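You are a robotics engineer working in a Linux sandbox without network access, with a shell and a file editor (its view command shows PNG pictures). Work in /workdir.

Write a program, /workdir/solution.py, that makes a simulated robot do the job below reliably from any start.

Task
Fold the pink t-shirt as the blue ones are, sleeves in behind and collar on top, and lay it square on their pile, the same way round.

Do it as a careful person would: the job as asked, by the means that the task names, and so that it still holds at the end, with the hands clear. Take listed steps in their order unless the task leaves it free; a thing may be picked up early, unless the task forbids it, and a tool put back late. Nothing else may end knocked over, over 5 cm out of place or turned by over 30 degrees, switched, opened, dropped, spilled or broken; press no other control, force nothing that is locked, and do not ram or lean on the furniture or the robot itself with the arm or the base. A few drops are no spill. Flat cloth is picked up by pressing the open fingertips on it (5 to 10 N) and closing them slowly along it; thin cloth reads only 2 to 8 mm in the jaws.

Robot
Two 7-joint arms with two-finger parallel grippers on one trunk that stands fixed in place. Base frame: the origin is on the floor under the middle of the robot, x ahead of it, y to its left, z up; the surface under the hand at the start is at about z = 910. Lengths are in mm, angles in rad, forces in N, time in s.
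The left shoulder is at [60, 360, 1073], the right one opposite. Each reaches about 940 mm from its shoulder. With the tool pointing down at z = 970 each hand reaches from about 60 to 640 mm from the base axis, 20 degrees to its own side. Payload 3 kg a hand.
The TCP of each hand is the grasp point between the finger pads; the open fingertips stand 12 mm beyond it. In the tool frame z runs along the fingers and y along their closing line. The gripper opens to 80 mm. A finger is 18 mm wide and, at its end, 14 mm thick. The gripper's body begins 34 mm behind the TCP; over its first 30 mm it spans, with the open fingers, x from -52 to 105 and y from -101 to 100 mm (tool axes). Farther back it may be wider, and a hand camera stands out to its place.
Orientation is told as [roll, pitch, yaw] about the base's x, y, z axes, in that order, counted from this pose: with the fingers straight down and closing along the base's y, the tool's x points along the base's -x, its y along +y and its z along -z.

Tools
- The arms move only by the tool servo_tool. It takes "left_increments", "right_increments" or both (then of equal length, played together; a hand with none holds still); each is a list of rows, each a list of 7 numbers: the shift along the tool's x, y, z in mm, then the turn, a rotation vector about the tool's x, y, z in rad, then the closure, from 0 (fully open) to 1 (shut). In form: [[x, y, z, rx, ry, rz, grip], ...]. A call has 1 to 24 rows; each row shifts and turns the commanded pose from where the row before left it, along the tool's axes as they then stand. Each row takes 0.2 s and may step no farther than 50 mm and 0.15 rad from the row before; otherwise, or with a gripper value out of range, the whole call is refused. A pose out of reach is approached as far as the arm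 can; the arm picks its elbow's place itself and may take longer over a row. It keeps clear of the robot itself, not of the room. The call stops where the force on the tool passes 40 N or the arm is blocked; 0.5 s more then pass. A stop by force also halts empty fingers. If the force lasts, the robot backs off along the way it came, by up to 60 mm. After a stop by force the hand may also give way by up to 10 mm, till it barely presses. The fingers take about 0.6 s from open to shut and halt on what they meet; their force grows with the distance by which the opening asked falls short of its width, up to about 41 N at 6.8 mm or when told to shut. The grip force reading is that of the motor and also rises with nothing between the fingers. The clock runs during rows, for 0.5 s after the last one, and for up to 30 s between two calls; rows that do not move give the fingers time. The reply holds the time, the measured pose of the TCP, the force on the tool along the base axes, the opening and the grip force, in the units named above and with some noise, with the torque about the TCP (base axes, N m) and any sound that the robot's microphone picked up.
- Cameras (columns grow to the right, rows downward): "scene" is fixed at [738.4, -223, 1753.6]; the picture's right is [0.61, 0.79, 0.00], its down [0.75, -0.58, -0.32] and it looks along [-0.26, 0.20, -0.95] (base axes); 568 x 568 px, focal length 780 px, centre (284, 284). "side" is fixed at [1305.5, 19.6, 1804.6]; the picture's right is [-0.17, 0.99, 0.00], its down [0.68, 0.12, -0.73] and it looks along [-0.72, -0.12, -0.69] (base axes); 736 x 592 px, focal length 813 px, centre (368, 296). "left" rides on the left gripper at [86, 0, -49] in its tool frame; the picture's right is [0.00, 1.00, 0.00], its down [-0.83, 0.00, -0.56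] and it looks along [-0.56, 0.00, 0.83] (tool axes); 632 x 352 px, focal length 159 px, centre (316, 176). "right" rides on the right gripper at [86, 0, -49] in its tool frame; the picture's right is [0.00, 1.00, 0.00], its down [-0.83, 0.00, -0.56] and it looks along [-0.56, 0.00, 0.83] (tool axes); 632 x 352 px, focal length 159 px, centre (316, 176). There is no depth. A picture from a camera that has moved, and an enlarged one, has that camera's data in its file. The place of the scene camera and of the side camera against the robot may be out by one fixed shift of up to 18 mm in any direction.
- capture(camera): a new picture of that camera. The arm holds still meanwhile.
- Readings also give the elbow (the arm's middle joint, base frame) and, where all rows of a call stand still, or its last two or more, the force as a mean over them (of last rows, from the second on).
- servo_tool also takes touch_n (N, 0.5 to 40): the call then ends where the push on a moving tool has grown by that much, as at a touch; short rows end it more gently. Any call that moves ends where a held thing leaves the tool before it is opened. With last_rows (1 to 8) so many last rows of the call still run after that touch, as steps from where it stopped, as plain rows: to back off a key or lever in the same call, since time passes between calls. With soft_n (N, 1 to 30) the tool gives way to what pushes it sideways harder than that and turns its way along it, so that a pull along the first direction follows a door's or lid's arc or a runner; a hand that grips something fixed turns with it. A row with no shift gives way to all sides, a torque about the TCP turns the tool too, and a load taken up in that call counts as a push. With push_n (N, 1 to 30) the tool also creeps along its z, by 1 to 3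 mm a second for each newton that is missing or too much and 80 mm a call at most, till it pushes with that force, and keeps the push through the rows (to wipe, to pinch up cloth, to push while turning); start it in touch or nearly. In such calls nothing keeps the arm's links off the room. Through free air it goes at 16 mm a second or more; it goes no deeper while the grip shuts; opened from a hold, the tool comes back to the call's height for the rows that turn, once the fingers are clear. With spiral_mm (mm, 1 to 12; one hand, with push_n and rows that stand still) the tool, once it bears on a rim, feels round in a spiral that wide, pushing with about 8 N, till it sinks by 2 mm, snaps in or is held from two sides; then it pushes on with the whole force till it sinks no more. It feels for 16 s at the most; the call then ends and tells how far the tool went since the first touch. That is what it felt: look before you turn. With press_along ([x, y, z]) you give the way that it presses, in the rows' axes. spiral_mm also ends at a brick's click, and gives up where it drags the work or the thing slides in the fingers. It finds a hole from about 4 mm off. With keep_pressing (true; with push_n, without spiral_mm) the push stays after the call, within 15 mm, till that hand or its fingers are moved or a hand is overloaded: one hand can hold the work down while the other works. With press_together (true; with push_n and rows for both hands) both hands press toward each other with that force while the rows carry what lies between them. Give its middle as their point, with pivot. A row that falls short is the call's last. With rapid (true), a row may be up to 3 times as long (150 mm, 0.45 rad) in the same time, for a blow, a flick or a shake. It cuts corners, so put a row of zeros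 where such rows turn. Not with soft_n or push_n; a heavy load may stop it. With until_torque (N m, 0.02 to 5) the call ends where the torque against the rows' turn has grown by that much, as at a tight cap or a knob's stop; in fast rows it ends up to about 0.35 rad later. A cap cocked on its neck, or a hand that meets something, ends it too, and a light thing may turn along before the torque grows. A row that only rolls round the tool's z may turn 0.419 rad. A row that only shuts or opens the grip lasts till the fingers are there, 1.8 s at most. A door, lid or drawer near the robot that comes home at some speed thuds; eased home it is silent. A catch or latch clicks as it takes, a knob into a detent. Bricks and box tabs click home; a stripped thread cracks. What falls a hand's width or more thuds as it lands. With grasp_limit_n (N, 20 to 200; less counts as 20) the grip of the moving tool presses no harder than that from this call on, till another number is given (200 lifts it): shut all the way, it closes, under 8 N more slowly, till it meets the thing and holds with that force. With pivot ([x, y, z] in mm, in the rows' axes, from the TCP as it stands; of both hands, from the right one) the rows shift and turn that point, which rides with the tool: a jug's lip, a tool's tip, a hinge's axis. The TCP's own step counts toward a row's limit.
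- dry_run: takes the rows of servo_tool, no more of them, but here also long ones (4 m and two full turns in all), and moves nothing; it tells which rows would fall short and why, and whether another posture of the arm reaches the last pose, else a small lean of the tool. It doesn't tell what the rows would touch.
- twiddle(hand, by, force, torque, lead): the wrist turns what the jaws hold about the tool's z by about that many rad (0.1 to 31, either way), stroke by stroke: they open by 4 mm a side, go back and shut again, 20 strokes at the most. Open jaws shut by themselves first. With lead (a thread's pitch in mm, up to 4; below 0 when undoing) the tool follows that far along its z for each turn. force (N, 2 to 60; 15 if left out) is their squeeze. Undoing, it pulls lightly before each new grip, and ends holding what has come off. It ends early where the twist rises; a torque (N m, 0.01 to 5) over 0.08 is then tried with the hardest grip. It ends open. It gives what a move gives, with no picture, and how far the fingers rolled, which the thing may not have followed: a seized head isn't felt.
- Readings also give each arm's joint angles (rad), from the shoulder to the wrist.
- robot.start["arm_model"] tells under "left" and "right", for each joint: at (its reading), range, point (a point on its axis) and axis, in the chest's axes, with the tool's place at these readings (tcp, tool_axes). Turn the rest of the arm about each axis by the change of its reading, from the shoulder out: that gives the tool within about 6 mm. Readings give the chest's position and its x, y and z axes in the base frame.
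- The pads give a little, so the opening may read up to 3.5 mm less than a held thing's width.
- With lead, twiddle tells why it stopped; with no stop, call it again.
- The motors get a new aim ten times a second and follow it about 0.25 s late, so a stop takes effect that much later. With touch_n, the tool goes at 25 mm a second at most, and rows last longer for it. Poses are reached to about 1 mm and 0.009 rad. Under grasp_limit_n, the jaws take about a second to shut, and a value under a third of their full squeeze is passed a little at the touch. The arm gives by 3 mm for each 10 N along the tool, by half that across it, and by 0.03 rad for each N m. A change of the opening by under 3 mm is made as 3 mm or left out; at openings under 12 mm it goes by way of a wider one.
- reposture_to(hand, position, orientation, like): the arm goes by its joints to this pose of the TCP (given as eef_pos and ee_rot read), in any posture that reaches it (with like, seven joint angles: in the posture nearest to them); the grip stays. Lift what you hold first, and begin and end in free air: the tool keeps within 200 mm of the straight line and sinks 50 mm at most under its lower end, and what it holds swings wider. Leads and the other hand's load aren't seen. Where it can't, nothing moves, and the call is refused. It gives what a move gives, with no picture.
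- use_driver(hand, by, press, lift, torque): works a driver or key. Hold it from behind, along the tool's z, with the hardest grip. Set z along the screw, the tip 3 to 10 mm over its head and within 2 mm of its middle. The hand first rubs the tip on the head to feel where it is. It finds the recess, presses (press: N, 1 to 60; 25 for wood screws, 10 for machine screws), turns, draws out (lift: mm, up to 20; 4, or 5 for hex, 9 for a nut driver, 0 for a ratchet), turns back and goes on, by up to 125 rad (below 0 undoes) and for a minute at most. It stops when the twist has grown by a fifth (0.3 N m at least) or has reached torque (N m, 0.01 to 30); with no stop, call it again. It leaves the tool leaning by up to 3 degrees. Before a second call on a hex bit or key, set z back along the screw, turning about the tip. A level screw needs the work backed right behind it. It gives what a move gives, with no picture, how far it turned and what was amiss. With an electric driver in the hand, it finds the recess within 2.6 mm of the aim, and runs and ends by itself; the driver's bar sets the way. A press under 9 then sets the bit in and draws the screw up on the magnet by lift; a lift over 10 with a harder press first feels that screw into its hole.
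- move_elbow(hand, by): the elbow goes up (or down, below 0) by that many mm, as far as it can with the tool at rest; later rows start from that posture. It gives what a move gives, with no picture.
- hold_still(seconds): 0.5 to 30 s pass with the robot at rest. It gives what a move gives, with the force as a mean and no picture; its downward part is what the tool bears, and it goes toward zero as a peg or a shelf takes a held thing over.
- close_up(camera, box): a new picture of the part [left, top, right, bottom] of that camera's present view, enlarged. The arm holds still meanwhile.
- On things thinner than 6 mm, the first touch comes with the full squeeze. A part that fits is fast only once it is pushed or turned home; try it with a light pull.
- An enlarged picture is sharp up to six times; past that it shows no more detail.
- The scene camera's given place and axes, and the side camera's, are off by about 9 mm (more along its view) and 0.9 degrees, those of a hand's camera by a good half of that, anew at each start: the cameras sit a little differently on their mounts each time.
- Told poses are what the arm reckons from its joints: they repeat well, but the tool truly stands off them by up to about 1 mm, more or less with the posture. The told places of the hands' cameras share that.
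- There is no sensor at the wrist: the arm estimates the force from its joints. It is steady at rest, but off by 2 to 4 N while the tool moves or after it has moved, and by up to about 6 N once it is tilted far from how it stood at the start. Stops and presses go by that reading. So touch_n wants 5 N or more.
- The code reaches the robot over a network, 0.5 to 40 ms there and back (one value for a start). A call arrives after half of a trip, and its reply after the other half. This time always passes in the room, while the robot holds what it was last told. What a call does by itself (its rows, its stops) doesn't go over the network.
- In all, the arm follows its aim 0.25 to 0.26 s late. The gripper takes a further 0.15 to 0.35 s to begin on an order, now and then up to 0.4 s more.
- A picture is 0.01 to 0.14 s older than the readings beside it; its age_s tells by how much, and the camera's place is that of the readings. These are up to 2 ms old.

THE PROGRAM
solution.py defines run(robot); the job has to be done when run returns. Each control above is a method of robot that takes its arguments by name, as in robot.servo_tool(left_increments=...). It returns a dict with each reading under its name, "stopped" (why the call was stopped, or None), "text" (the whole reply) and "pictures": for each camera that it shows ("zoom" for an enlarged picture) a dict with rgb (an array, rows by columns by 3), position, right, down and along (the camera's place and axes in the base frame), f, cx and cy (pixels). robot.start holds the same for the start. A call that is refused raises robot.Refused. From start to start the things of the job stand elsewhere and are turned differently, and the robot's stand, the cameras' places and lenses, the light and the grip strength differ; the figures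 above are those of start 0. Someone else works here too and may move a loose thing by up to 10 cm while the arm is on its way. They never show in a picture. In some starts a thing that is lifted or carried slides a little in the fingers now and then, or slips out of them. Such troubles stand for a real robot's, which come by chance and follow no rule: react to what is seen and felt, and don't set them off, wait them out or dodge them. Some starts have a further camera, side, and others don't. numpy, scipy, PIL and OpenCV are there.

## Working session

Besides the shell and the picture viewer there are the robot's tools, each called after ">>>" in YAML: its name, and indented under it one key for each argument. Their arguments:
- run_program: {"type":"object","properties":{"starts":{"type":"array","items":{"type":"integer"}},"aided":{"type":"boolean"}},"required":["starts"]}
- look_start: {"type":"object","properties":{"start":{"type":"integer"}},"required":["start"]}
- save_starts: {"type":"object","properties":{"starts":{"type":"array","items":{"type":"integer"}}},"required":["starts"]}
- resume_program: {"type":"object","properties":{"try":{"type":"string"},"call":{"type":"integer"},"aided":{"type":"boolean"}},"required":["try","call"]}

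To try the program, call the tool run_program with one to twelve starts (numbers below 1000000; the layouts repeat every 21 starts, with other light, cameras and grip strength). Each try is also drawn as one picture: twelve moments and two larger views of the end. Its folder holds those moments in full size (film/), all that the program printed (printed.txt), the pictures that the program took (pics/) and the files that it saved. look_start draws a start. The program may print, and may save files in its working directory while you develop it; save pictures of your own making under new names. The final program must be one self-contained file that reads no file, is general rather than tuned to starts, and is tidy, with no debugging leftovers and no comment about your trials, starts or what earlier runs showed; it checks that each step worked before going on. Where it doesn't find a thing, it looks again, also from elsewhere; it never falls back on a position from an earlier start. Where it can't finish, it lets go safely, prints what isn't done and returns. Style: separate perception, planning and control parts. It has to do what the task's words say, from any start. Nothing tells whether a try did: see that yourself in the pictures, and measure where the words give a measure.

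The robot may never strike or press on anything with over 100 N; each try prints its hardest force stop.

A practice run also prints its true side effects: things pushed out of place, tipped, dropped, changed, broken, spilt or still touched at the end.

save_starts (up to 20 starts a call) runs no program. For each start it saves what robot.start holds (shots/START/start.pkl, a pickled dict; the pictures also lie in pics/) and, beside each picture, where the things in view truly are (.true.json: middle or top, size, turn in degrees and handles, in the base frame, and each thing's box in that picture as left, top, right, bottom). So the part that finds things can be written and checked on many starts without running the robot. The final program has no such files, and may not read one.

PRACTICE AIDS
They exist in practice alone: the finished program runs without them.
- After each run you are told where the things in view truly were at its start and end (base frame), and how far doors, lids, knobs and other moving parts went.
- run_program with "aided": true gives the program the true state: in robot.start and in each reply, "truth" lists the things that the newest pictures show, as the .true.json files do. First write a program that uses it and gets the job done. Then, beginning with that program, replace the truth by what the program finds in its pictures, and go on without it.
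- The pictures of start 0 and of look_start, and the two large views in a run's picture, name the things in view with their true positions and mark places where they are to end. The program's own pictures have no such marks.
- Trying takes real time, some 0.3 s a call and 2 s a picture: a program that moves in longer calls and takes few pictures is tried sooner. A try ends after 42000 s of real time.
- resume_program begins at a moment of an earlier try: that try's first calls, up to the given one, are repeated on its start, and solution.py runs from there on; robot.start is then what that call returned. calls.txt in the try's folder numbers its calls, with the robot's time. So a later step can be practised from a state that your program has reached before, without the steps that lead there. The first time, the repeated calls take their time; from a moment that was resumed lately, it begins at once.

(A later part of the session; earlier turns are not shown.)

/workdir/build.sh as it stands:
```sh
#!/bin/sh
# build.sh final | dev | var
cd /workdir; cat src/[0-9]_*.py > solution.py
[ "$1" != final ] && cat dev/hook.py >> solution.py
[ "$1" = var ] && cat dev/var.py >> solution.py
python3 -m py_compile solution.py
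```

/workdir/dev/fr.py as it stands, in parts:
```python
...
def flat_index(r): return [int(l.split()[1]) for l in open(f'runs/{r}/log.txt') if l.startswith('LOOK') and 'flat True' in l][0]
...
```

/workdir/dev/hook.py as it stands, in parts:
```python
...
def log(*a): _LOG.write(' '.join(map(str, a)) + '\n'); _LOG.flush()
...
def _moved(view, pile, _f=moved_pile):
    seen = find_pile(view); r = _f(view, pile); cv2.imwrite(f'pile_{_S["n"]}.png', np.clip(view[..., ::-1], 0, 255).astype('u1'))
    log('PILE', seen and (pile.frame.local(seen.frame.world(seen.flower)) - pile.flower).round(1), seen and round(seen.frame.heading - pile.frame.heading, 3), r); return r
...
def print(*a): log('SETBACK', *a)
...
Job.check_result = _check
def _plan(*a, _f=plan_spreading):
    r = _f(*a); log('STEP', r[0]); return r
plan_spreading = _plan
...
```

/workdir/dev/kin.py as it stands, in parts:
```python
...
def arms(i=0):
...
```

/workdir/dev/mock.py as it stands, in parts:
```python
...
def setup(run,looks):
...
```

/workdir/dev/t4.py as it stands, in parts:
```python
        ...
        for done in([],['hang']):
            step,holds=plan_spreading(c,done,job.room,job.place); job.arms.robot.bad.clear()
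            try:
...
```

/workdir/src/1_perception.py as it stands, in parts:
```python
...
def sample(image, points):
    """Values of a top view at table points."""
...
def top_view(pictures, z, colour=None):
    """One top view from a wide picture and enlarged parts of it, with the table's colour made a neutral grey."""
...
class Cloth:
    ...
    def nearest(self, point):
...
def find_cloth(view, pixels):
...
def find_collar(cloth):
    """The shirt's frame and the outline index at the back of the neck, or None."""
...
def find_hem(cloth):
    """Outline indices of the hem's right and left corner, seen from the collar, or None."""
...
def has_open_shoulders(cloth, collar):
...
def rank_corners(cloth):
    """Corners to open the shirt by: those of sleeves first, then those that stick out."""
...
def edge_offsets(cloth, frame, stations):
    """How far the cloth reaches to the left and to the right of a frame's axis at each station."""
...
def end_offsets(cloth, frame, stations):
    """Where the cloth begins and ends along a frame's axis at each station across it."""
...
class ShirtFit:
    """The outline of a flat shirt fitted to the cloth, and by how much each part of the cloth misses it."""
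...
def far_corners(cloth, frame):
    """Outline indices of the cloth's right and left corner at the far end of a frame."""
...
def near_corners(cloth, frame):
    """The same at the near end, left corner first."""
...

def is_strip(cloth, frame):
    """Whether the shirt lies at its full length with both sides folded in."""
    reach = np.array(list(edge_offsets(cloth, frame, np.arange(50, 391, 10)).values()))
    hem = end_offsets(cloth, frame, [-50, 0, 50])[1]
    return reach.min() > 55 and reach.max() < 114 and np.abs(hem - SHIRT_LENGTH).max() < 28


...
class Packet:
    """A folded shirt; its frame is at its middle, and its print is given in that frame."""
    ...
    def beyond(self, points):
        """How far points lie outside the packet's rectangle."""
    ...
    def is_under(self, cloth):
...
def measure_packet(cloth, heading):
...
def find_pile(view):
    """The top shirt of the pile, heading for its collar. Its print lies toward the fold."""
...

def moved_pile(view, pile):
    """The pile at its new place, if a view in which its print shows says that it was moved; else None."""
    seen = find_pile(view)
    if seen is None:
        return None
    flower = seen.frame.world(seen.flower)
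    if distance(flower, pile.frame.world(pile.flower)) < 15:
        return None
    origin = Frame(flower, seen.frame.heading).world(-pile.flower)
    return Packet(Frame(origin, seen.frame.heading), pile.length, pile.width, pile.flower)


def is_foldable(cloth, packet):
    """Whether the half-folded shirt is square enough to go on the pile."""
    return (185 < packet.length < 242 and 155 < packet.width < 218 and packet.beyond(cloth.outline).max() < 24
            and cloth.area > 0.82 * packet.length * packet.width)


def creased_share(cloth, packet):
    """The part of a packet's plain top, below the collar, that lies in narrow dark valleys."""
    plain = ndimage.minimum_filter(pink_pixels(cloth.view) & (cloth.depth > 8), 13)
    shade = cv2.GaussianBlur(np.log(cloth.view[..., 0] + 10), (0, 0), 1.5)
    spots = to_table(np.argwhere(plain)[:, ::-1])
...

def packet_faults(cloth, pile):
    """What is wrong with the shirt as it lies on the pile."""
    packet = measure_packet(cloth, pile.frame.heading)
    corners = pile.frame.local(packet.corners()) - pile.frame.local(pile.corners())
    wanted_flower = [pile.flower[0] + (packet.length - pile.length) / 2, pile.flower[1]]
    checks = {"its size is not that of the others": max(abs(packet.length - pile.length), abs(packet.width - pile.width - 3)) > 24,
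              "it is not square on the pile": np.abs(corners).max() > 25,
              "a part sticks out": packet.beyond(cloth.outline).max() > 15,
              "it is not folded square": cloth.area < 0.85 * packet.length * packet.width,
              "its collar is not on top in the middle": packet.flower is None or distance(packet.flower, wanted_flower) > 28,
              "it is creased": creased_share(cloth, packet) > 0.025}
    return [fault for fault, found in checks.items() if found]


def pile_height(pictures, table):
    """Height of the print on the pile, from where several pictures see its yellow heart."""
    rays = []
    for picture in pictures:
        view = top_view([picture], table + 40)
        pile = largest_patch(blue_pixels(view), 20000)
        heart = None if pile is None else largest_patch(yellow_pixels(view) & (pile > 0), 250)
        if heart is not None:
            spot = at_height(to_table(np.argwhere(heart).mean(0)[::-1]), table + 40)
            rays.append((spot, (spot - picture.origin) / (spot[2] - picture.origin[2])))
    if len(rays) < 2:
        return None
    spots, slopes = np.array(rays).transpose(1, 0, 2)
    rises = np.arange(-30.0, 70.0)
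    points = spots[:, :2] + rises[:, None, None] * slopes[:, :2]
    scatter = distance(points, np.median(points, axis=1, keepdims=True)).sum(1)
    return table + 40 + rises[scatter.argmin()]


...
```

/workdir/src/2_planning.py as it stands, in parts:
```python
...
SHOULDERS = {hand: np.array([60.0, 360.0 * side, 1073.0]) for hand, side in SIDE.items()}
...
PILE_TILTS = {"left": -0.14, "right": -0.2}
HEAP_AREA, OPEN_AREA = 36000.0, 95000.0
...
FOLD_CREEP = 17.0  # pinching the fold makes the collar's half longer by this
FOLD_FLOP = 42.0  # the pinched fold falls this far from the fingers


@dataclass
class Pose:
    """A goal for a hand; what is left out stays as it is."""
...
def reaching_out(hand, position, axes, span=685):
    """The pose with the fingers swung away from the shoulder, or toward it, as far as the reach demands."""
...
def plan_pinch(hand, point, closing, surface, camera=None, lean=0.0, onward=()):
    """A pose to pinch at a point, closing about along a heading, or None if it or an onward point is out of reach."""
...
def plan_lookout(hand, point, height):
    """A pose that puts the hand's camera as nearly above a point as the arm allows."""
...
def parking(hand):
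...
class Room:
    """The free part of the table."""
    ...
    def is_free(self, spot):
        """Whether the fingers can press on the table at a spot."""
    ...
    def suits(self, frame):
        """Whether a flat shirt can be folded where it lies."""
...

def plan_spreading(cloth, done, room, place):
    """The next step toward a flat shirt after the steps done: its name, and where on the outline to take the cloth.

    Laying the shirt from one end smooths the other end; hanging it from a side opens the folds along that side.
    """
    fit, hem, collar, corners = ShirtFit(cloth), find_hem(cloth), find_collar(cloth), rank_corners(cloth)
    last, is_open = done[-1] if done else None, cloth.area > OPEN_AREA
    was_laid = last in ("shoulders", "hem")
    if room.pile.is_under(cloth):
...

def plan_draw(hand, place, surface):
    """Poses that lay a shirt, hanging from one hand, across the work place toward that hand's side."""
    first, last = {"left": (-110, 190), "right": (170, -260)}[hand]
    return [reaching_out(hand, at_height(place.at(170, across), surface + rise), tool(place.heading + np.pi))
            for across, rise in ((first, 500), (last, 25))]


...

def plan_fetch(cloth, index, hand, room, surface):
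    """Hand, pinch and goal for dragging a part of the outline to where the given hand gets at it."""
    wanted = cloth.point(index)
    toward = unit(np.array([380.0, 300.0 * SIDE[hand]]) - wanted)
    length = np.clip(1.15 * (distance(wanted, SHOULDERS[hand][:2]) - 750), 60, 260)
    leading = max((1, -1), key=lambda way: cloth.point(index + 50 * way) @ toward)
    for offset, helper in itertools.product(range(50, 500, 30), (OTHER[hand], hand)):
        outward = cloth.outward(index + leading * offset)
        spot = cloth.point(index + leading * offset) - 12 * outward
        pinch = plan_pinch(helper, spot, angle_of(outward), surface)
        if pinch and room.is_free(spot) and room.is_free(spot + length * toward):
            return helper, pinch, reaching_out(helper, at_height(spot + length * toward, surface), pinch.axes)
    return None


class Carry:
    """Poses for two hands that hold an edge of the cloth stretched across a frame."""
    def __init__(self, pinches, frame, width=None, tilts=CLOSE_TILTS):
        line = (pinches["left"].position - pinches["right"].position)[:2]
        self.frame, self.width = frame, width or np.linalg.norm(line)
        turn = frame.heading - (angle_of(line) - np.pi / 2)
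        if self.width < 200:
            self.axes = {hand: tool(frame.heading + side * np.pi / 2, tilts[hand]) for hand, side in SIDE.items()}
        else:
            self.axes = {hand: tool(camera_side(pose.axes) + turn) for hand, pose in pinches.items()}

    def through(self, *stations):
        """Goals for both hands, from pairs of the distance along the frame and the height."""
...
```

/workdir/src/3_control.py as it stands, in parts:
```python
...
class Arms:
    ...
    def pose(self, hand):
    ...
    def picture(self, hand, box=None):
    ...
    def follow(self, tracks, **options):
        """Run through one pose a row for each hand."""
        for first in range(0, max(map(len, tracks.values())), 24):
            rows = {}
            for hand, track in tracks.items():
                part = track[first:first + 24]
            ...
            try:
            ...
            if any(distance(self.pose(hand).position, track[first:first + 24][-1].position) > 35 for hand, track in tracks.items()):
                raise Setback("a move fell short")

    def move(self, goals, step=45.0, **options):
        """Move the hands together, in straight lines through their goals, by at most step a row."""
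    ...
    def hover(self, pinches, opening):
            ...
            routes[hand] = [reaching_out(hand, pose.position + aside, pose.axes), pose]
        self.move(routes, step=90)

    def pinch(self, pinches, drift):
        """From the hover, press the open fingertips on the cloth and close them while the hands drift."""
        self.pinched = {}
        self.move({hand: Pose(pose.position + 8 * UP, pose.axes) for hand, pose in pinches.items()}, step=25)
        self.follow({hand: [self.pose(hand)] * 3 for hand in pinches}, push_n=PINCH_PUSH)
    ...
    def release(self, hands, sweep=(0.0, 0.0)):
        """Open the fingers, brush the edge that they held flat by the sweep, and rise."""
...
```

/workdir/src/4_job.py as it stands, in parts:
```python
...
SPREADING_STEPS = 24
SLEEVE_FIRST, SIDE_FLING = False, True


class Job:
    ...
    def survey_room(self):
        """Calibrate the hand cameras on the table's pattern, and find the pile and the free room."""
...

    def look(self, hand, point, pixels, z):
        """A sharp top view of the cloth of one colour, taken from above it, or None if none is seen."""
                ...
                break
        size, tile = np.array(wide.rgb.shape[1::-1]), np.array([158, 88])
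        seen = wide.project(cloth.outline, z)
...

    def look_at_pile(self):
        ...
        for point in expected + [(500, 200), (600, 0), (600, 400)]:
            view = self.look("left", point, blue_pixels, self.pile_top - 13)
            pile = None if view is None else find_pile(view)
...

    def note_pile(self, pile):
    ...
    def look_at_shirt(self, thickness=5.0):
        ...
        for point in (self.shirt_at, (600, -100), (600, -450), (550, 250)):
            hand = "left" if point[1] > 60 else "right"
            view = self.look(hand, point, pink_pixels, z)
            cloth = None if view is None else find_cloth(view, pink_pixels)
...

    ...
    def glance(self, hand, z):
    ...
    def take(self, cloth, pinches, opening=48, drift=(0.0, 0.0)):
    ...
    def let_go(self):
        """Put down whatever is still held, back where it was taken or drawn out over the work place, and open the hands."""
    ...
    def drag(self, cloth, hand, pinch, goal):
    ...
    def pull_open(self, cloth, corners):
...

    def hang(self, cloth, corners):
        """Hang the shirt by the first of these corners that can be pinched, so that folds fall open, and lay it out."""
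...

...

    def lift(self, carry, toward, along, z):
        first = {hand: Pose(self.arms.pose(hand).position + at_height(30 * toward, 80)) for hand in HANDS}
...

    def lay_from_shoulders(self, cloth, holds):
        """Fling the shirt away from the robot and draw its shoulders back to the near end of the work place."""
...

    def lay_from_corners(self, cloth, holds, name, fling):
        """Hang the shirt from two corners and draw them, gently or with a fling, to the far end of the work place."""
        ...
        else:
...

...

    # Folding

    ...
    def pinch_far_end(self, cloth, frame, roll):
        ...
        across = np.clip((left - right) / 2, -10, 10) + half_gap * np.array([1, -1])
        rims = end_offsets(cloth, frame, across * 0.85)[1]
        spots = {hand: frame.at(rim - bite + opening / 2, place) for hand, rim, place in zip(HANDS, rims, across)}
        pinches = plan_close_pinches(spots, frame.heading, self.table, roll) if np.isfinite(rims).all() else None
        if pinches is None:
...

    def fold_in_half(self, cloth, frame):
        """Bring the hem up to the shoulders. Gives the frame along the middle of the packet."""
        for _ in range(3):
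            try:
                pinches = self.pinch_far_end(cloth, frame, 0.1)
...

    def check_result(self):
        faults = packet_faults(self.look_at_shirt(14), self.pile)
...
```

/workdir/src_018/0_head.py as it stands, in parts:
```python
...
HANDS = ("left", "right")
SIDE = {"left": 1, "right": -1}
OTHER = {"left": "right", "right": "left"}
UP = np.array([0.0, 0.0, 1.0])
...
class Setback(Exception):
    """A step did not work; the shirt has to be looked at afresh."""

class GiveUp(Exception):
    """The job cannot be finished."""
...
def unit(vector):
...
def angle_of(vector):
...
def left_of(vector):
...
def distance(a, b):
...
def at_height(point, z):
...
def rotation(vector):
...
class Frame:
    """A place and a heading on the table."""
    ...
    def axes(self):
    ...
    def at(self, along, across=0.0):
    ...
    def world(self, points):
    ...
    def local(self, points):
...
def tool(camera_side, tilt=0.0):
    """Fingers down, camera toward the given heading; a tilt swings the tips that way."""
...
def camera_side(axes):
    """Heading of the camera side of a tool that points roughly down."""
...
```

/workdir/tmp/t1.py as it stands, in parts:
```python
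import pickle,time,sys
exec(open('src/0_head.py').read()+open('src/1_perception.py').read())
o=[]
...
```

```bash
cd /workdir && cp -r src src_019 && cat > tmp/edit.py <<'EOF'
import re
def sub(f,a,b):
    s=open(f'src/{f}').read(); assert s.count(a)==1,(f,a[:60],s.count(a)); open(f'src/{f}','w').write(s.replace(a,b))
def between(f,a,b,new):
    s=open(f'src/{f}').read(); i=s.index(a); j=s.index(b,i+1) if b else len(s); open(f'src/{f}','w').write(s[:i]+new+s[j:])
H,P,L,C,J='0_head.py','1_perception.py','2_planning.py','3_control.py','4_job.py'
EOF
cat > tmp/e1.py <<'EOF'
exec(open('tmp/edit.py').read())
sub(H,'''class GiveUp(Exception):''','''class FellShort(Setback):
    """An arm did not get to its goal, though nothing touched it."""


class GiveUp(Exception):''')
sub(C,'raise Setback("a move fell short")','raise FellShort("a move fell short")')
sub(C,'''        self.move(routes, step=90)

    def pinch''','''        try:
            self.move(routes, step=90)
        except FellShort:
            self.move({hand: route[-1] for hand, route in routes.items()})

    def pinch''')
between(P,'def moved_pile','def is_foldable','''def moved_pile(view, pile):
    """The pile at its new place, if a view in which its print shows says that it was moved; else None."""
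    cloth = find_cloth(view, blue_pixels)
    flower = None if cloth is None else cloth.flower()
    shift = np.zeros(2) if flower is None else flower - pile.frame.world(pile.flower)
    if np.linalg.norm(shift) < 15:
        return None
    return Packet(Frame(pile.frame.origin + shift, pile.frame.heading), pile.length, pile.width, pile.flower)


def landing_offset(views, pile):
    """How far the collar end lies to the left of the pile's middle. Each hand's view shows the edge on its side."""
    reach = {}
    for hand, view in views.items():
        cloth = find_cloth(view, pink_pixels)
        if cloth is None:
            return 0.0
        reach[hand] = np.median(edge_offsets(cloth, pile.frame, pile.length / 2 - np.arange(35, 71, 5))[hand])
    return (reach["left"] - reach["right"]) / 2 if 150 < sum(reach.values()) < 240 else 0.0


''')
between(P,'def packet_faults','def pile_height','''def packet_faults(cloth, pile):
    """What is wrong with the shirt as it lies on the pile."""
    packet = measure_packet(cloth, pile.frame.heading)
    outline = pile.frame.local(cloth.outline)
    overhang = np.array([outline.max(0), -outline.min(0)]) - [pile.length / 2, pile.width / 2]
    wanted_flower = [pile.flower[0] + (packet.length - pile.length) / 2, pile.flower[1]]
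    checks = {"its size is not that of the others": max(abs(packet.length - pile.length), abs(packet.width - pile.width - 3)) > 24,
              "it is not square on the pile": np.abs(overhang).max() > 26 or abs(packet.frame.heading - pile.frame.heading) > 0.14,
              "a part sticks out": packet.beyond(cloth.outline).max() > 15,
              "it is not folded square": cloth.area < 0.85 * packet.length * packet.width,
              "its collar is not on top in the middle": packet.flower is None or distance(packet.flower, wanted_flower) > 28,
              "it is creased": creased_share(cloth, packet) > 0.025}
    return [fault for fault, found in checks.items() if found]


''')
sub(P,'''def is_strip(''','''def left_side(cloth, frame):
    """Outline indices of a spread shirt's left hem corner and of the end of that side, at the sleeve."""
    corner = far_corners(cloth, frame)[1]
    return corner + 240, corner


def is_strip(''')
between(L,'def plan_spreading','def plan_draw','''def spreading_steps(cloth, done, room, place):
    """Steps toward a flat shirt after those done, the best first: their names, and where on the outline to take the cloth.

    Laying the shirt from one end smooths the other end; hanging it from a side opens the folds along that side.
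    """
    if room.pile.is_under(cloth):
        return
    hem, collar = find_hem(cloth), find_collar(cloth)
    last, is_open = done[-1] if done else None, cloth.area > OPEN_AREA
    was_laid = last in ("shoulders", "hem")
    if was_laid and is_open and cloth.flower() is not None:
        yield "over", left_side(cloth, place)
    if not was_laid or cloth.area > 0.9 * OPEN_AREA:
        from_collar = collar and has_open_shoulders(cloth, collar)
        hem_is_far = last in ("shoulders", "over")
        hem_first = hem_is_far or not from_collar or (ShirtFit(cloth).body_is_flat and done[-2:] != ["hem"] * 2)
        if is_open and hem_first and (hem or hem_is_far) and done[-3:] != ["hem"] * 3:
            yield "hem", hem or far_corners(cloth, place)
        if from_collar:
            yield "shoulders", (collar[1] - 135, collar[1] + 135)
        if hem and last != "hem":
            yield "hem", hem
    if cloth.area < HEAP_AREA and done[-2:] != ["pull"] * 2:
        yield "pull", rank_corners(cloth)
    ends = near_corners(cloth, place)
    if np.ptp(place.local(cloth.outline[list(ends)])[:, 1]) > 210 and done[-3:] != ["side"] * 3:
        yield "side", ends


def plan_spreading(cloth, done, tried, room, place):
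    """The best step that has not been tried too often in vain. Hanging the shirt by a corner is always left."""
    for step, holds in spreading_steps(cloth, done, room, place):
        if tried.count(step) < 3:
            return step, holds
    return "hang", list(np.roll(rank_corners(cloth), -(tried.count("hang") // 2)))


def crowded_hand(spots):
    """The hand that would come too near the other's forearm at these spots, or None."""
    gaps = {hand: distance(np.linspace(SHOULDERS[OTHER[hand]][:2], spots[OTHER[hand]]), spots[hand]).min() for hand in HANDS}
    return min(gaps, key=gaps.get) if min(gaps.values()) < 135 else None


def plan_lay(step, place, width):
    """The frame along which a shirt that hangs from two corners is laid."""
    if step == "over":
        return Frame(place.at(290, 200), place.heading - np.pi / 2)
    return Frame(place.at(0, -max(0.0, width / 2 - 160)), place.heading)


def plan_landing(pile, turn):
    """The frame along which the packet is laid on the pile, turned about its fold."""
    fold = Frame(pile.frame.at(1 - pile.length / 2), pile.frame.heading + turn)
    return Frame(fold.at(pile.length / 2), fold.heading)


''')
sub(L,'''def plan_fetch(cloth, index, hand, room, surface):
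    """Hand, pinch and goal for dragging a part of the outline to where the given hand gets at it."""''','''def plan_fetch(cloth, index, hand, least, room, surface):
    """Hand, pinch and goal for dragging a part of the outline, by some least way, to where the given hand gets at it."""''')
sub(L,'- 750), 60, 260)','- 750), least, 260)')
sub(L,'''            self.axes = {hand: tool(camera_side(pose.axes) + turn) for hand, pose in pinches.items()}''',
'''            lean = at_height(frame.axes[0], 0) * max(0.0, 270 - self.width) / 560
            self.axes = {hand: rotation(-SIDE[hand] * lean) @ tool(camera_side(pose.axes) + turn) for hand, pose in pinches.items()}''')
sub(L,'FOLD_FLOP = 42.0  # the pinched fold falls this far from the fingers\n','FOLD_FLOP = 42.0  # the pinched fold falls this far from the fingers\nLANDING_SLACK = 8.0  # the collar end may land this far off the middle of the pile\n')
sub(J,'SLEEVE_FIRST, SIDE_FLING = False, True\n','')
between(J,'    def look(self','        size, tile','''    def look(self, point, pixels, z):
        """A sharp top view of the cloth of one colour, taken from above it, or None if none is seen."""
        for _ in range(2):
            hand = "left" if point[1] > 40 else "right"
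            self.arms.move({hand: plan_lookout(hand, point, self.table + 470), OTHER[hand]: parking(OTHER[hand])}, step=90)
            wide = self.arms.picture(hand)
            cloth = find_cloth(top_view([wide], z), pixels)
            if cloth is None:
                return None
            point = cloth.centre
            if distance(plan_lookout(hand, point, self.table + 470).position, self.arms.pose(hand).position) < 70:
                break
''')
sub(J,'self.look("left", point, blue_pixels','self.look(point, blue_pixels')
sub(J,'''            hand = "left" if point[1] > 60 else "right"
            view = self.look(hand, point, pink_pixels, z)''','''            view = self.look(point, pink_pixels, z)''')
between(J,'    def hang(self','    def lift(','''    def hang(self, cloth, corners, inset=16.0):
        """Hang the shirt by the first of these corners that can be pinched, so that folds fall open, and lay it out."""
        for corner in [*corners, *range(0, len(cloth.outline), 40)]:
            outward = cloth.outward(corner, 20)
            spot = cloth.point(corner) - inset * outward
            on_pile = self.pile.beyond(spot) < 12
            while on_pile and self.pile.beyond(spot) > -20 and sample(cloth.depth, [spot - 5 * outward])[0] > 0:
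                spot = spot - 5 * outward
            if not (on_pile or self.room.is_free(spot)):
                continue
            for hand, camera in itertools.product(("right", "left"), (self.place.heading + np.pi, None)):
                pinch = plan_pinch(hand, spot, angle_of(outward), self.pile_top if on_pile else self.table, camera)
                if pinch:
                    self.take(cloth, {hand: pinch})
                    self.draw_out(hand)
                    self.arms.release([hand])
                    return "hang"
        raise GiveUp("the pink t-shirt is out of reach")

    def draw_out(self, hand):
        now, route = self.arms.pose(hand), plan_draw(hand, self.place, self.table)
        self.arms.move({hand: reaching_out(hand, now.position + 30 * UP, now.axes), OTHER[hand]: parking(OTHER[hand])})
        self.shirt_at, self.collar_tip = self.place.at(170), None
        self.arms.carry({hand: [reaching_out(hand, at_height(now.position, route[0].position[2]), route[0].axes), *route]})

    def take_edge(self, cloth, holds, closings, insets):
        """Pinch the outline at two indices, one with each hand. If one cannot be had, move the shirt and return None."""
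        order = dict(zip(HANDS, sorted((0, 1), key=lambda k: -cloth.point(holds[k])[1])))
        spots = {hand: cloth.point(holds[k]) + insets[k] for hand, k in order.items()}
        crowded, pinches = crowded_hand(spots), {}
        for hand, k in order.items():
            outside = angle_of(spots[hand] - spots[OTHER[hand]])
            pinches[hand] = plan_pinch(hand, spots[hand], closings[k], self.table, camera=outside, lean=-0.08)
            if hand == crowded or pinches[hand] is None or not self.room.is_free(spots[hand]):
                fetch = plan_fetch(cloth, holds[k], hand, 130 if hand == crowded else 60, self.room, self.table)
                if fetch is None:
                    raise Setback("an edge of the shirt is out of reach")
                self.drag(cloth, *fetch)
                return None
        self.take(cloth, pinches)
        return pinches

''')
between(J,'    def lay_from_corners','    # Folding','''    def lay_from_corners(self, cloth, holds, step, fling):
        """Hang the shirt from two corners and draw them, gently or with a fling, over the work place."""
        across = unit(cloth.point(holds[1]) - cloth.point(holds[0]))
        inward = left_of(across)
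        insets = [14 * inward + 14 * across, 14 * inward - 14 * across]
        pinches = self.take_edge(cloth, holds, [angle_of(inset) for inset in insets], insets)
        if pinches is None:
            return "fetch"
        width = distance(*(pinch.position for pinch in pinches.values()))
        frame, z = plan_lay(step, self.place, width), self.table
        carry = Carry(pinches, frame, width + 10)
        self.shirt_at = frame.at(200)
        self.lift(carry, inward, 100 if step == "over" else 270, z + 490)
        if fling:
            self.arms.carry(carry.through((20, z + 490), (40, z + 360), (110, z + 240), (190, z + 140)), step=140)
        else:
            self.arms.carry(carry.through((-80, z + 480)))
            self.arms.carry(carry.through((-40, z + 430), (80, z + 300), (200, z + 180)), step=75)
        self.arms.carry(Carry(pinches, frame, width).through((330, z + 60), (388, z + 22)))
        self.arms.release(HANDS)
        return step

    def spread(self):
        """Work on the shirt until it lies flat on its face. Gives it and its frame."""
        done, tried = [], []
        for _ in range(SPREADING_STEPS):
            cloth = self.look_at_shirt()
            fit = ShirtFit(cloth)
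            if fit.is_flat and cloth.flower() is None and self.room.suits(fit.frame):
                return cloth, fit.frame
            step, holds = plan_spreading(cloth, done, tried, self.room, self.place)
            if self.collar_tip is not None and cloth.area < OPEN_AREA and len(tried) < 2:
                step, holds = "hang", [cloth.nearest(self.collar_tip)]
            tried.append(step)
            try:
                if step == "pull":
                    done.append(self.pull_open(cloth, holds))
                elif step == "hang":
                    done.append(self.hang(cloth, holds, 16 if tried.count(step) % 2 else 28))
                elif step == "shoulders":
                    done.append(self.lay_from_shoulders(cloth, holds))
                else:
                    done.append(self.lay_from_corners(cloth, holds, step, step == "side" or done[-1:] == [step]))
                if done[-1] != "fetch":
                    tried, self.collar_tip = [], None
            except Setback as reason:
                print(f"Looking again: {reason}.")
                self.let_go()
        raise GiveUp("the pink t-shirt could not be spread out")

''')
sub(J,'''        rims = end_offsets(cloth, frame, across * 0.85)[1]
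        spots =''','''        rims = end_offsets(cloth, frame, across * 0.85)[1]
        rims = np.clip(rims.mean(), rims - 6, rims + 6)
        spots =''')
between(J,'        for _ in range(3):\n            aim =','    def check_result','''        turn = -0.03
        for tries_left in (3, 2, 1, 0):
            carry = Carry(pinches, plan_landing(self.pile, turn), tilts=PILE_TILTS)
            self.arms.carry(carry.through((length / 2 + 15, hanging + 20)), step=30)
            moved = moved_pile(self.glance("right", self.pile_top - 8), self.pile)
            if moved and tries_left:
                self.note_pile(moved)
                continue
            self.shirt_at, self.collar_tip = self.pile.frame.origin, self.pile.frame.at(length / 2 + 25, -50)
            way = np.linspace((length / 2 + 3, hanging), (FOLD_FLOP - length / 2, self.pile_top + 32), 5)
            self.arms.carry(carry.through(*way[:4]), step=20)
            offset = landing_offset({hand: self.glance(hand, self.pile_top + 12) for hand in HANDS}, self.pile)
            if abs(offset) < LANDING_SLACK or not tries_left:
                break
            turn -= offset / length
            self.arms.carry(carry.through(way[0]), step=20)
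        self.arms.carry(carry.through(way[-1]), step=20)
        self.arms.release(HANDS, -30 * self.pile.frame.axes[0])

''')
EOF
python3 tmp/e1.py && ./build.sh dev && sed -n '/def put_on_pile/,/def check_result/p' src/4_job.py
```

```text
    def put_on_pile(self, frame):
        """Hang the packet from its fold and lay it collar first, which turns its front to the top."""
        self.look_at_pile()
        pinches, frame, length = self.take_packet(frame)
        hanging = self.pile_top + length - 22
        self.arms.carry(Carry(pinches, frame).through((-40, self.table + length - 25), (-60, hanging + 25)), step=25)
        turn = -0.03
        for tries_left in (3, 2, 1, 0):
            carry = Carry(pinches, plan_landing(self.pile, turn), tilts=PILE_TILTS)
            self.arms.carry(carry.through((length / 2 + 15, hanging + 20)), step=30)
            moved = moved_pile(self.glance("right", self.pile_top - 8), self.pile)
            if moved and tries_left:
                self.note_pile(moved)
                continue
            self.shirt_at, self.collar_tip = self.pile.frame.origin, self.pile.frame.at(length / 2 + 25, -50)
            way = np.linspace((length / 2 + 3, hanging), (FOLD_FLOP - length / 2, self.pile_top + 32), 5)
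            self.arms.carry(carry.through(*way[:4]), step=20)
            offset = landing_offset({hand: self.glance(hand, self.pile_top + 12) for hand in HANDS}, self.pile)
            if abs(offset) < LANDING_SLACK or not tries_left:
                break
            turn -= offset / length
            self.arms.carry(carry.through(way[0]), step=20)
        self.arms.carry(carry.through(way[-1]), step=20)
        self.arms.release(HANDS, -30 * self.pile.frame.axes[0])

    def check_result(self):
```

```bash
cd /workdir && cat > tmp/e2.py <<'EOF'
exec(open('tmp/edit.py').read())
sub(J,"self.pile_top + 32), 5)","self.pile_top + 32), 6)")
s=open('dev/hook.py').read()
s=s.replace('''def _plan(*a, _f=plan_spreading):
    r = _f(*a); log('STEP', r[0]); return r''','''def _suits(self, frame, _f=Room.suits):
    if _S.get('over') == 1: _S['over'] = 2; return False
    return _f(self, frame)
Room.suits = _suits
def _offset(views, pile, _f=landing_offset):
    global LANDING_SLACK
    r = _f(views, pile); log('OFFSET', _S['n'], round(r, 1))
    for h, v in views.items(): cv2.imwrite(f'land_{_S["n"]}_{h[0]}.png', np.clip(v[..., ::-1], 0, 255).astype('u1'))
    LANDING_SLACK = 0 if _S.get('relay') else 8; _S['relay'] = False
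    return r
landing_offset = _offset
def _plan(*a, _f=plan_spreading):
    r = _f(*a)
    if _S.get('over') == 2: _S['over'] = 0; r = 'over', left_side(a[0], a[-1])
    log('STEP', r[0]); return r''')
s=s.replace("    seen = find_pile(view); r = _f(view, pile)","    seen = find_pile(view); r = _f(view, pile)")
open('dev/hook.py','w').write(s)
v=open('dev/var.py').read()
i=v.index("    V = {"); 
v=v[:i]+'''    V = {0: dict(relay=True, redo=True), 1: dict(relay=True, redo=True), 2: dict(redo=True), 4: dict(relay=True, redo=True), 9: dict(redo=True), 8: dict(relay=True, redo=True),
         12: dict(redo=True), 13: dict(redo=True), 14: dict(over=1), 17: dict(over=1), 18: dict(over=1), 19: dict(over=1)}
    _S.update(V.get(k, {}), cap=7200)
    log('VARIANT', k, V.get(k))
'''
open('dev/var.py','w').write(v)
EOF
python3 tmp/e2.py && ./build.sh var && sed -i 's/step,holds=plan_spreading(c,done,job.room,job.place)/step,holds=plan_spreading(c,done,[],job.room,job.place)/; s/for done in(\[\],\[.hang.\]):/for done in [eval(os.environ.get("DONE","[]"))]:/' dev/t4.py && python3 dev/mock.py 019_start27 1,2,3,4,5,6,7,8 "" && DONE="['shoulders']" python3 dev/t4.py "019_start24:[15]" "019_start30:[14]" "019_start31:[4]" && python3 dev/t4.py "019_start32:[4,5,6]" "019_start31:[6]" "019_start27:[15,18]" && python3 dev/t5.py
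cat > dev/t6.py <<'EOF'
exec(open('dev/mock.py').read().split("if __name__")[0])
import glob
from fr import flat_index
for d in sorted(glob.glob('runs/018_start*')):
    job=setup(d[5:],[flat_index(d[5:])]); job.survey_room(); c=job.look_at_shirt(); P={}
    def take(cloth,p,*a,_t=job.take): P.update(p); _t(cloth,p,*a)
    job.take=take
    try: r=job.lay_from_corners(c,left_side(c,job.place),'over',False)
    except Setback as e: r=e
    print(d[-7:],r,[(h[0],np.int_(p.position[:2]).tolist(),round(camera_side(p.axes),2)) for h,p in P.items()],[(b[0],tuple(map(int,b[1])),b[2]) for b in sorted(job.arms.robot.bad)[:3]])
EOF
python3 dev/t6.py
```

```text
 rows 485 out of reach []
start24 15 ('over', 'fetch', [])
start30 14 ('over', 'over', [('left', (750, -200, 900), 702), ('left', (750, -200, 900), 705)])
start31 4 ('hang', 'hang', [])
start32 4 ('side', 'side', [])
start32 5 ('hem', 'fetch', [])
start32 6 ('hem', 'fetch', [])
start31 6 ('shoulders', 'fetch', [])
start27 15 ('side', 'side', [])
start27 18 ('side', 'fetch', [])
_start1 True [('right', array([ 89., -47.]), np.float64(-1.65), array([-0., -0., -1.]))] []
start12 True [('right', array([ 90., -52.]), np.float64(-1.44), array([ 0., -0., -1.]))] []
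start13 True [('right', array([ 89., -37.]), np.float64(-1.5), array([ 0., -0., -1.]))] []
start14 True [('right', array([ 92., -37.]), np.float64(-1.75), array([-0., -0., -1.]))] []
start15 True [('right', array([ 91., -39.]), np.float64(-1.77), array([-0., -0., -1.]))] []
start16 True [('right', array([ 91., -30.]), np.float64(-2.04), array([ 0.05,  0.11, -0.99]))] []
start17 True [('right', array([ 83., -56.]), np.float64(-1.79), array([-0., -0., -1.]))] []
start18 True [('right', array([ 87., -49.]), np.float64(-1.6), array([-0., -0., -1.]))] []
start19 True [('right', array([ 88., -50.]), np.float64(-1.59), array([-0., -0., -1.]))] []
_start4 True [('right', array([ 91., -44.]), np.float64(-1.57), array([ 0., -0., -1.]))] []
_start7 True [('right', array([ 88., -44.]), np.float64(-1.52), array([ 0., -0., -1.]))] []
_start8 True [('right', array([ 84., -54.]), np.float64(-1.63), array([-0., -0., -1.]))] []
_start1 over [('l', [650, 88], np.float64(1.12)), ('r', [452, 20], np.float64(2.69))] [('left', (750, -200, 900), 692), ('left', (750, -200, 900), 695), ('left', (750, -200, 900), 696)]
start12 over [('l', [683, 86], np.float64(1.12)), ('r', [484, 18], np.float64(2.69))] [('left', (750, -200, 950), 728), ('left', (750, -200, 950), 738), ('left', (800, -200, 900), 753)]
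start13 over [('l', [637, -25], np.float64(1.16)), ('r', [444, -102], np.float64(2.73))] [('left', (700, -250, 950), 706), ('left', (750, -300, 900), 787), ('left', (750, -300, 900), 789)]
start14 over [('l', [632, 122], np.float64(1.17)), ('r', [438, 44], np.float64(2.74))] []
start15 over [('l', [646, 103], np.float64(1.18)), ('r', [452, 22], np.float64(2.75))] [('left', (750, -200, 900), 688), ('left', (750, -200, 900), 689), ('left', (750, -200, 900), 691)]
start16 over [('l', [686, 71], np.float64(1.13)), ('r', [488, 0], np.float64(2.7))] [('left', (750, -200, 950), 728), ('left', (750, -200, 950), 739), ('left', (800, -200, 900), 753)]
start17 over [('l', [638, 136], np.float64(1.16)), ('r', [442, 60], np.float64(2.73))] []
start18 over [('l', [727, 71], np.float64(1.12)), ('r', [528, 2], np.float64(2.69))] [('left', (800, -200, 950), 757), ('left', (800, -200, 950), 759), ('left', (800, -200, 950), 769)]
start19 over [('l', [654, 93], np.float64(1.14)), ('r', [457, 20], np.float64(2.71))] [('left', (750, -200, 900), 702), ('left', (750, -200, 900), 704), ('left', (750, -200, 900), 707)]
_start4 fetch [('r', [557, -78], np.float64(0.49))] []
_start7 over [('l', [679, 60], np.float64(1.17)), ('r', [485, -18], np.float64(2.74))] [('left', (800, -250, 900), 773), ('left', (800, -250, 900), 774), ('left', (800, -250, 900), 775)]
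_start8 over [('l', [677, 11], np.float64(1.16)), ('r', [485, -65], np.float64(2.74))] [('left', (750, -250, 950), 771), ('left', (750, -250, 1000), 761), ('left', (750, -200, 950), 708)]
```

```bash
cd /workdir && cat > tmp/e3.py <<'EOF'
exec(open('tmp/edit.py').read())
between(L,'def plan_lay(','def plan_landing','''def plan_lay(step, place, width):
    """The frame along which a shirt that hangs from two corners is laid."""
    return Frame(place.at(30 * (step == "over"), -max(0.0, width / 2 - 160)), place.heading)


''')
sub(L,'''        hem_is_far = last in ("shoulders", "over")
        hem_first = hem_is_far or not from_collar or (ShirtFit(cloth).body_is_flat and done[-2:] != ["hem"] * 2)
        if is_open and hem_first and (hem or hem_is_far) and done[-3:] != ["hem"] * 3:
            yield "hem", hem or far_corners(cloth, place)
''','''        hem_turn = {"shoulders": 0.0, "over": np.pi / 2}.get(last)
        if is_open and hem_turn is not None:
            yield "hem", hem or far_corners(cloth, Frame(place.origin, place.heading + hem_turn))
        if is_open and hem and done[-3:] != ["hem"] * 3:
            if not from_collar or (ShirtFit(cloth).body_is_flat and done[-2:] != ["hem"] * 2):
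                yield "hem", hem
''')
sub(L,'''    Laying the shirt from one end smooths the other end; hanging it from a side opens the folds along that side.
''','''    Laying the shirt from one end smooths the other end; hanging it from a side opens the folds along that side.
    One that lies on its back is laid crosswise, so that laying it from its hem turns it over.
''')
between(J,'    def lift(','    def spread','''    def lift(self, carry, toward, along):
        first = {hand: Pose(self.arms.pose(hand).position + at_height(30 * toward, 80)) for hand in HANDS}
        self.shirt_at = carry.frame.at(190)
        self.arms.carry({hand: [first[hand], *route] for hand, route in carry.through((along, self.table + 490)).items()})

    def lay_to_near_end(self, carry, inward):
        """Fling the shirt away from the robot and draw the held edge back to the near end of the work place."""
        z = self.table
        self.lift(carry, inward, 110)
        self.arms.carry(carry.through((370, z + 490), (372, z + 450), (340, z + 340), (270, z + 220), (190, z + 120)), step=140)
        self.arms.carry(carry.through((75, z + 50), (15, z + 22)))

    def lay_to_far_end(self, carry, stretched, inward, fling):
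        """Hang the shirt over the near end of the work place and draw the held edge, gently or with a fling, to the far end."""
        z = self.table
        self.lift(stretched, inward, 270)
        if fling:
            self.arms.carry(stretched.through((20, z + 490), (40, z + 360), (110, z + 240), (190, z + 140)), step=140)
        else:
            self.arms.carry(stretched.through((-80, z + 480)))
            self.arms.carry(stretched.through((-40, z + 430), (80, z + 300), (200, z + 180)), step=75)
        self.arms.carry(carry.through((330, z + 60), (388, z + 22)))

    def lay_from_shoulders(self, cloth, holds):
        frame = find_collar(cloth)[0]
        pinches = self.take_edge(cloth, holds, [frame.heading] * 2, [12 * frame.axes[0]] * 2)
        if pinches is None:
            return "fetch"
        self.lay_to_near_end(Carry(pinches, self.place), frame.axes[0])
        self.arms.release(HANDS)
        return "shoulders"

    def lay_from_corners(self, cloth, holds, step, fling):
        across = unit(cloth.point(holds[1]) - cloth.point(holds[0]))
        inward = left_of(across)
        insets = [14 * inward + 14 * across, 14 * inward - 14 * across]
        pinches = self.take_edge(cloth, holds, [angle_of(inset) for inset in insets], insets)
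        if pinches is None:
            return "fetch"
        width = distance(*(pinch.position for pinch in pinches.values()))
        carry = Carry(pinches, plan_lay(step, self.place, width), width)
        if step == "over":
            self.lay_to_near_end(carry, inward)
        else:
            self.lay_to_far_end(carry, Carry(pinches, carry.frame, width + 10), inward, fling)
        self.arms.release(HANDS)
        return step

''')
EOF
python3 tmp/e3.py && ./build.sh var && python3 dev/mock.py 019_start27 1,2,3,4,5,6,7,8 "" && python3 dev/t6.py | sed 's/np.float64//g' && python3 - <<'EOF'
exec(open('/workdir/dev/mock.py').read().split("if __name__")[0])
import glob
# crowded check on the nominal two-hand pinches of earlier runs
n=0
for d in sorted(glob.glob('/workdir/runs/01[89]_start*')):
    for l in open(d+'/log.txt'):
        if 'take/hover' in l:
            p=[np.array(eval(m)[:2],float) for m in re.findall(r'\|[lr] (\[[^]]*\])',l)]; z=[eval(m)[2] for m in re.findall(r'\|[lr] (\[[^]]*\])',l)]
            if max(z)<1150 and distance(*p)>200:
                n+=1; c=crowded_hand(dict(zip(HANDS,p)))
                if c and 'start32' not in d: print(d[-11:],l.split('[')[0],p,c,'meet' in l)
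print(n)
EOF
```

```text
 rows 485 out of reach []
_start1 over [('l', [650, 88], (1.12)), ('r', [452, 20], (2.69))] []
start12 over [('l', [683, 86], (1.12)), ('r', [484, 18], (2.69))] []
start13 over [('l', [637, -25], (1.16)), ('r', [444, -102], (2.73))] []
start14 over [('l', [632, 122], (1.17)), ('r', [438, 44], (2.74))] []
start15 over [('l', [646, 103], (1.18)), ('r', [452, 22], (2.75))] []
start16 over [('l', [686, 71], (1.13)), ('r', [488, 0], (2.7))] []
start17 over [('l', [638, 136], (1.16)), ('r', [442, 60], (2.73))] []
start18 over [('l', [727, 71], (1.12)), ('r', [528, 2], (2.69))] []
start19 over [('l', [654, 93], (1.14)), ('r', [457, 20], (2.71))] []
_start4 fetch [('r', [557, -78], (0.49))] []
_start7 over [('l', [679, 60], (1.17)), ('r', [485, -18], (2.74))] []
_start8 over [('l', [677, 11], (1.16)), ('r', [485, -65], (2.74))] []
019_start21 292 [array([ 488., -312.]), array([ 744., -347.])] left False
019_start31 100 [array([ 523., -134.]), array([ 765., -211.])] left True
019_start31 107 [array([ 524., -153.]), array([ 765., -212.])] left True
127
```

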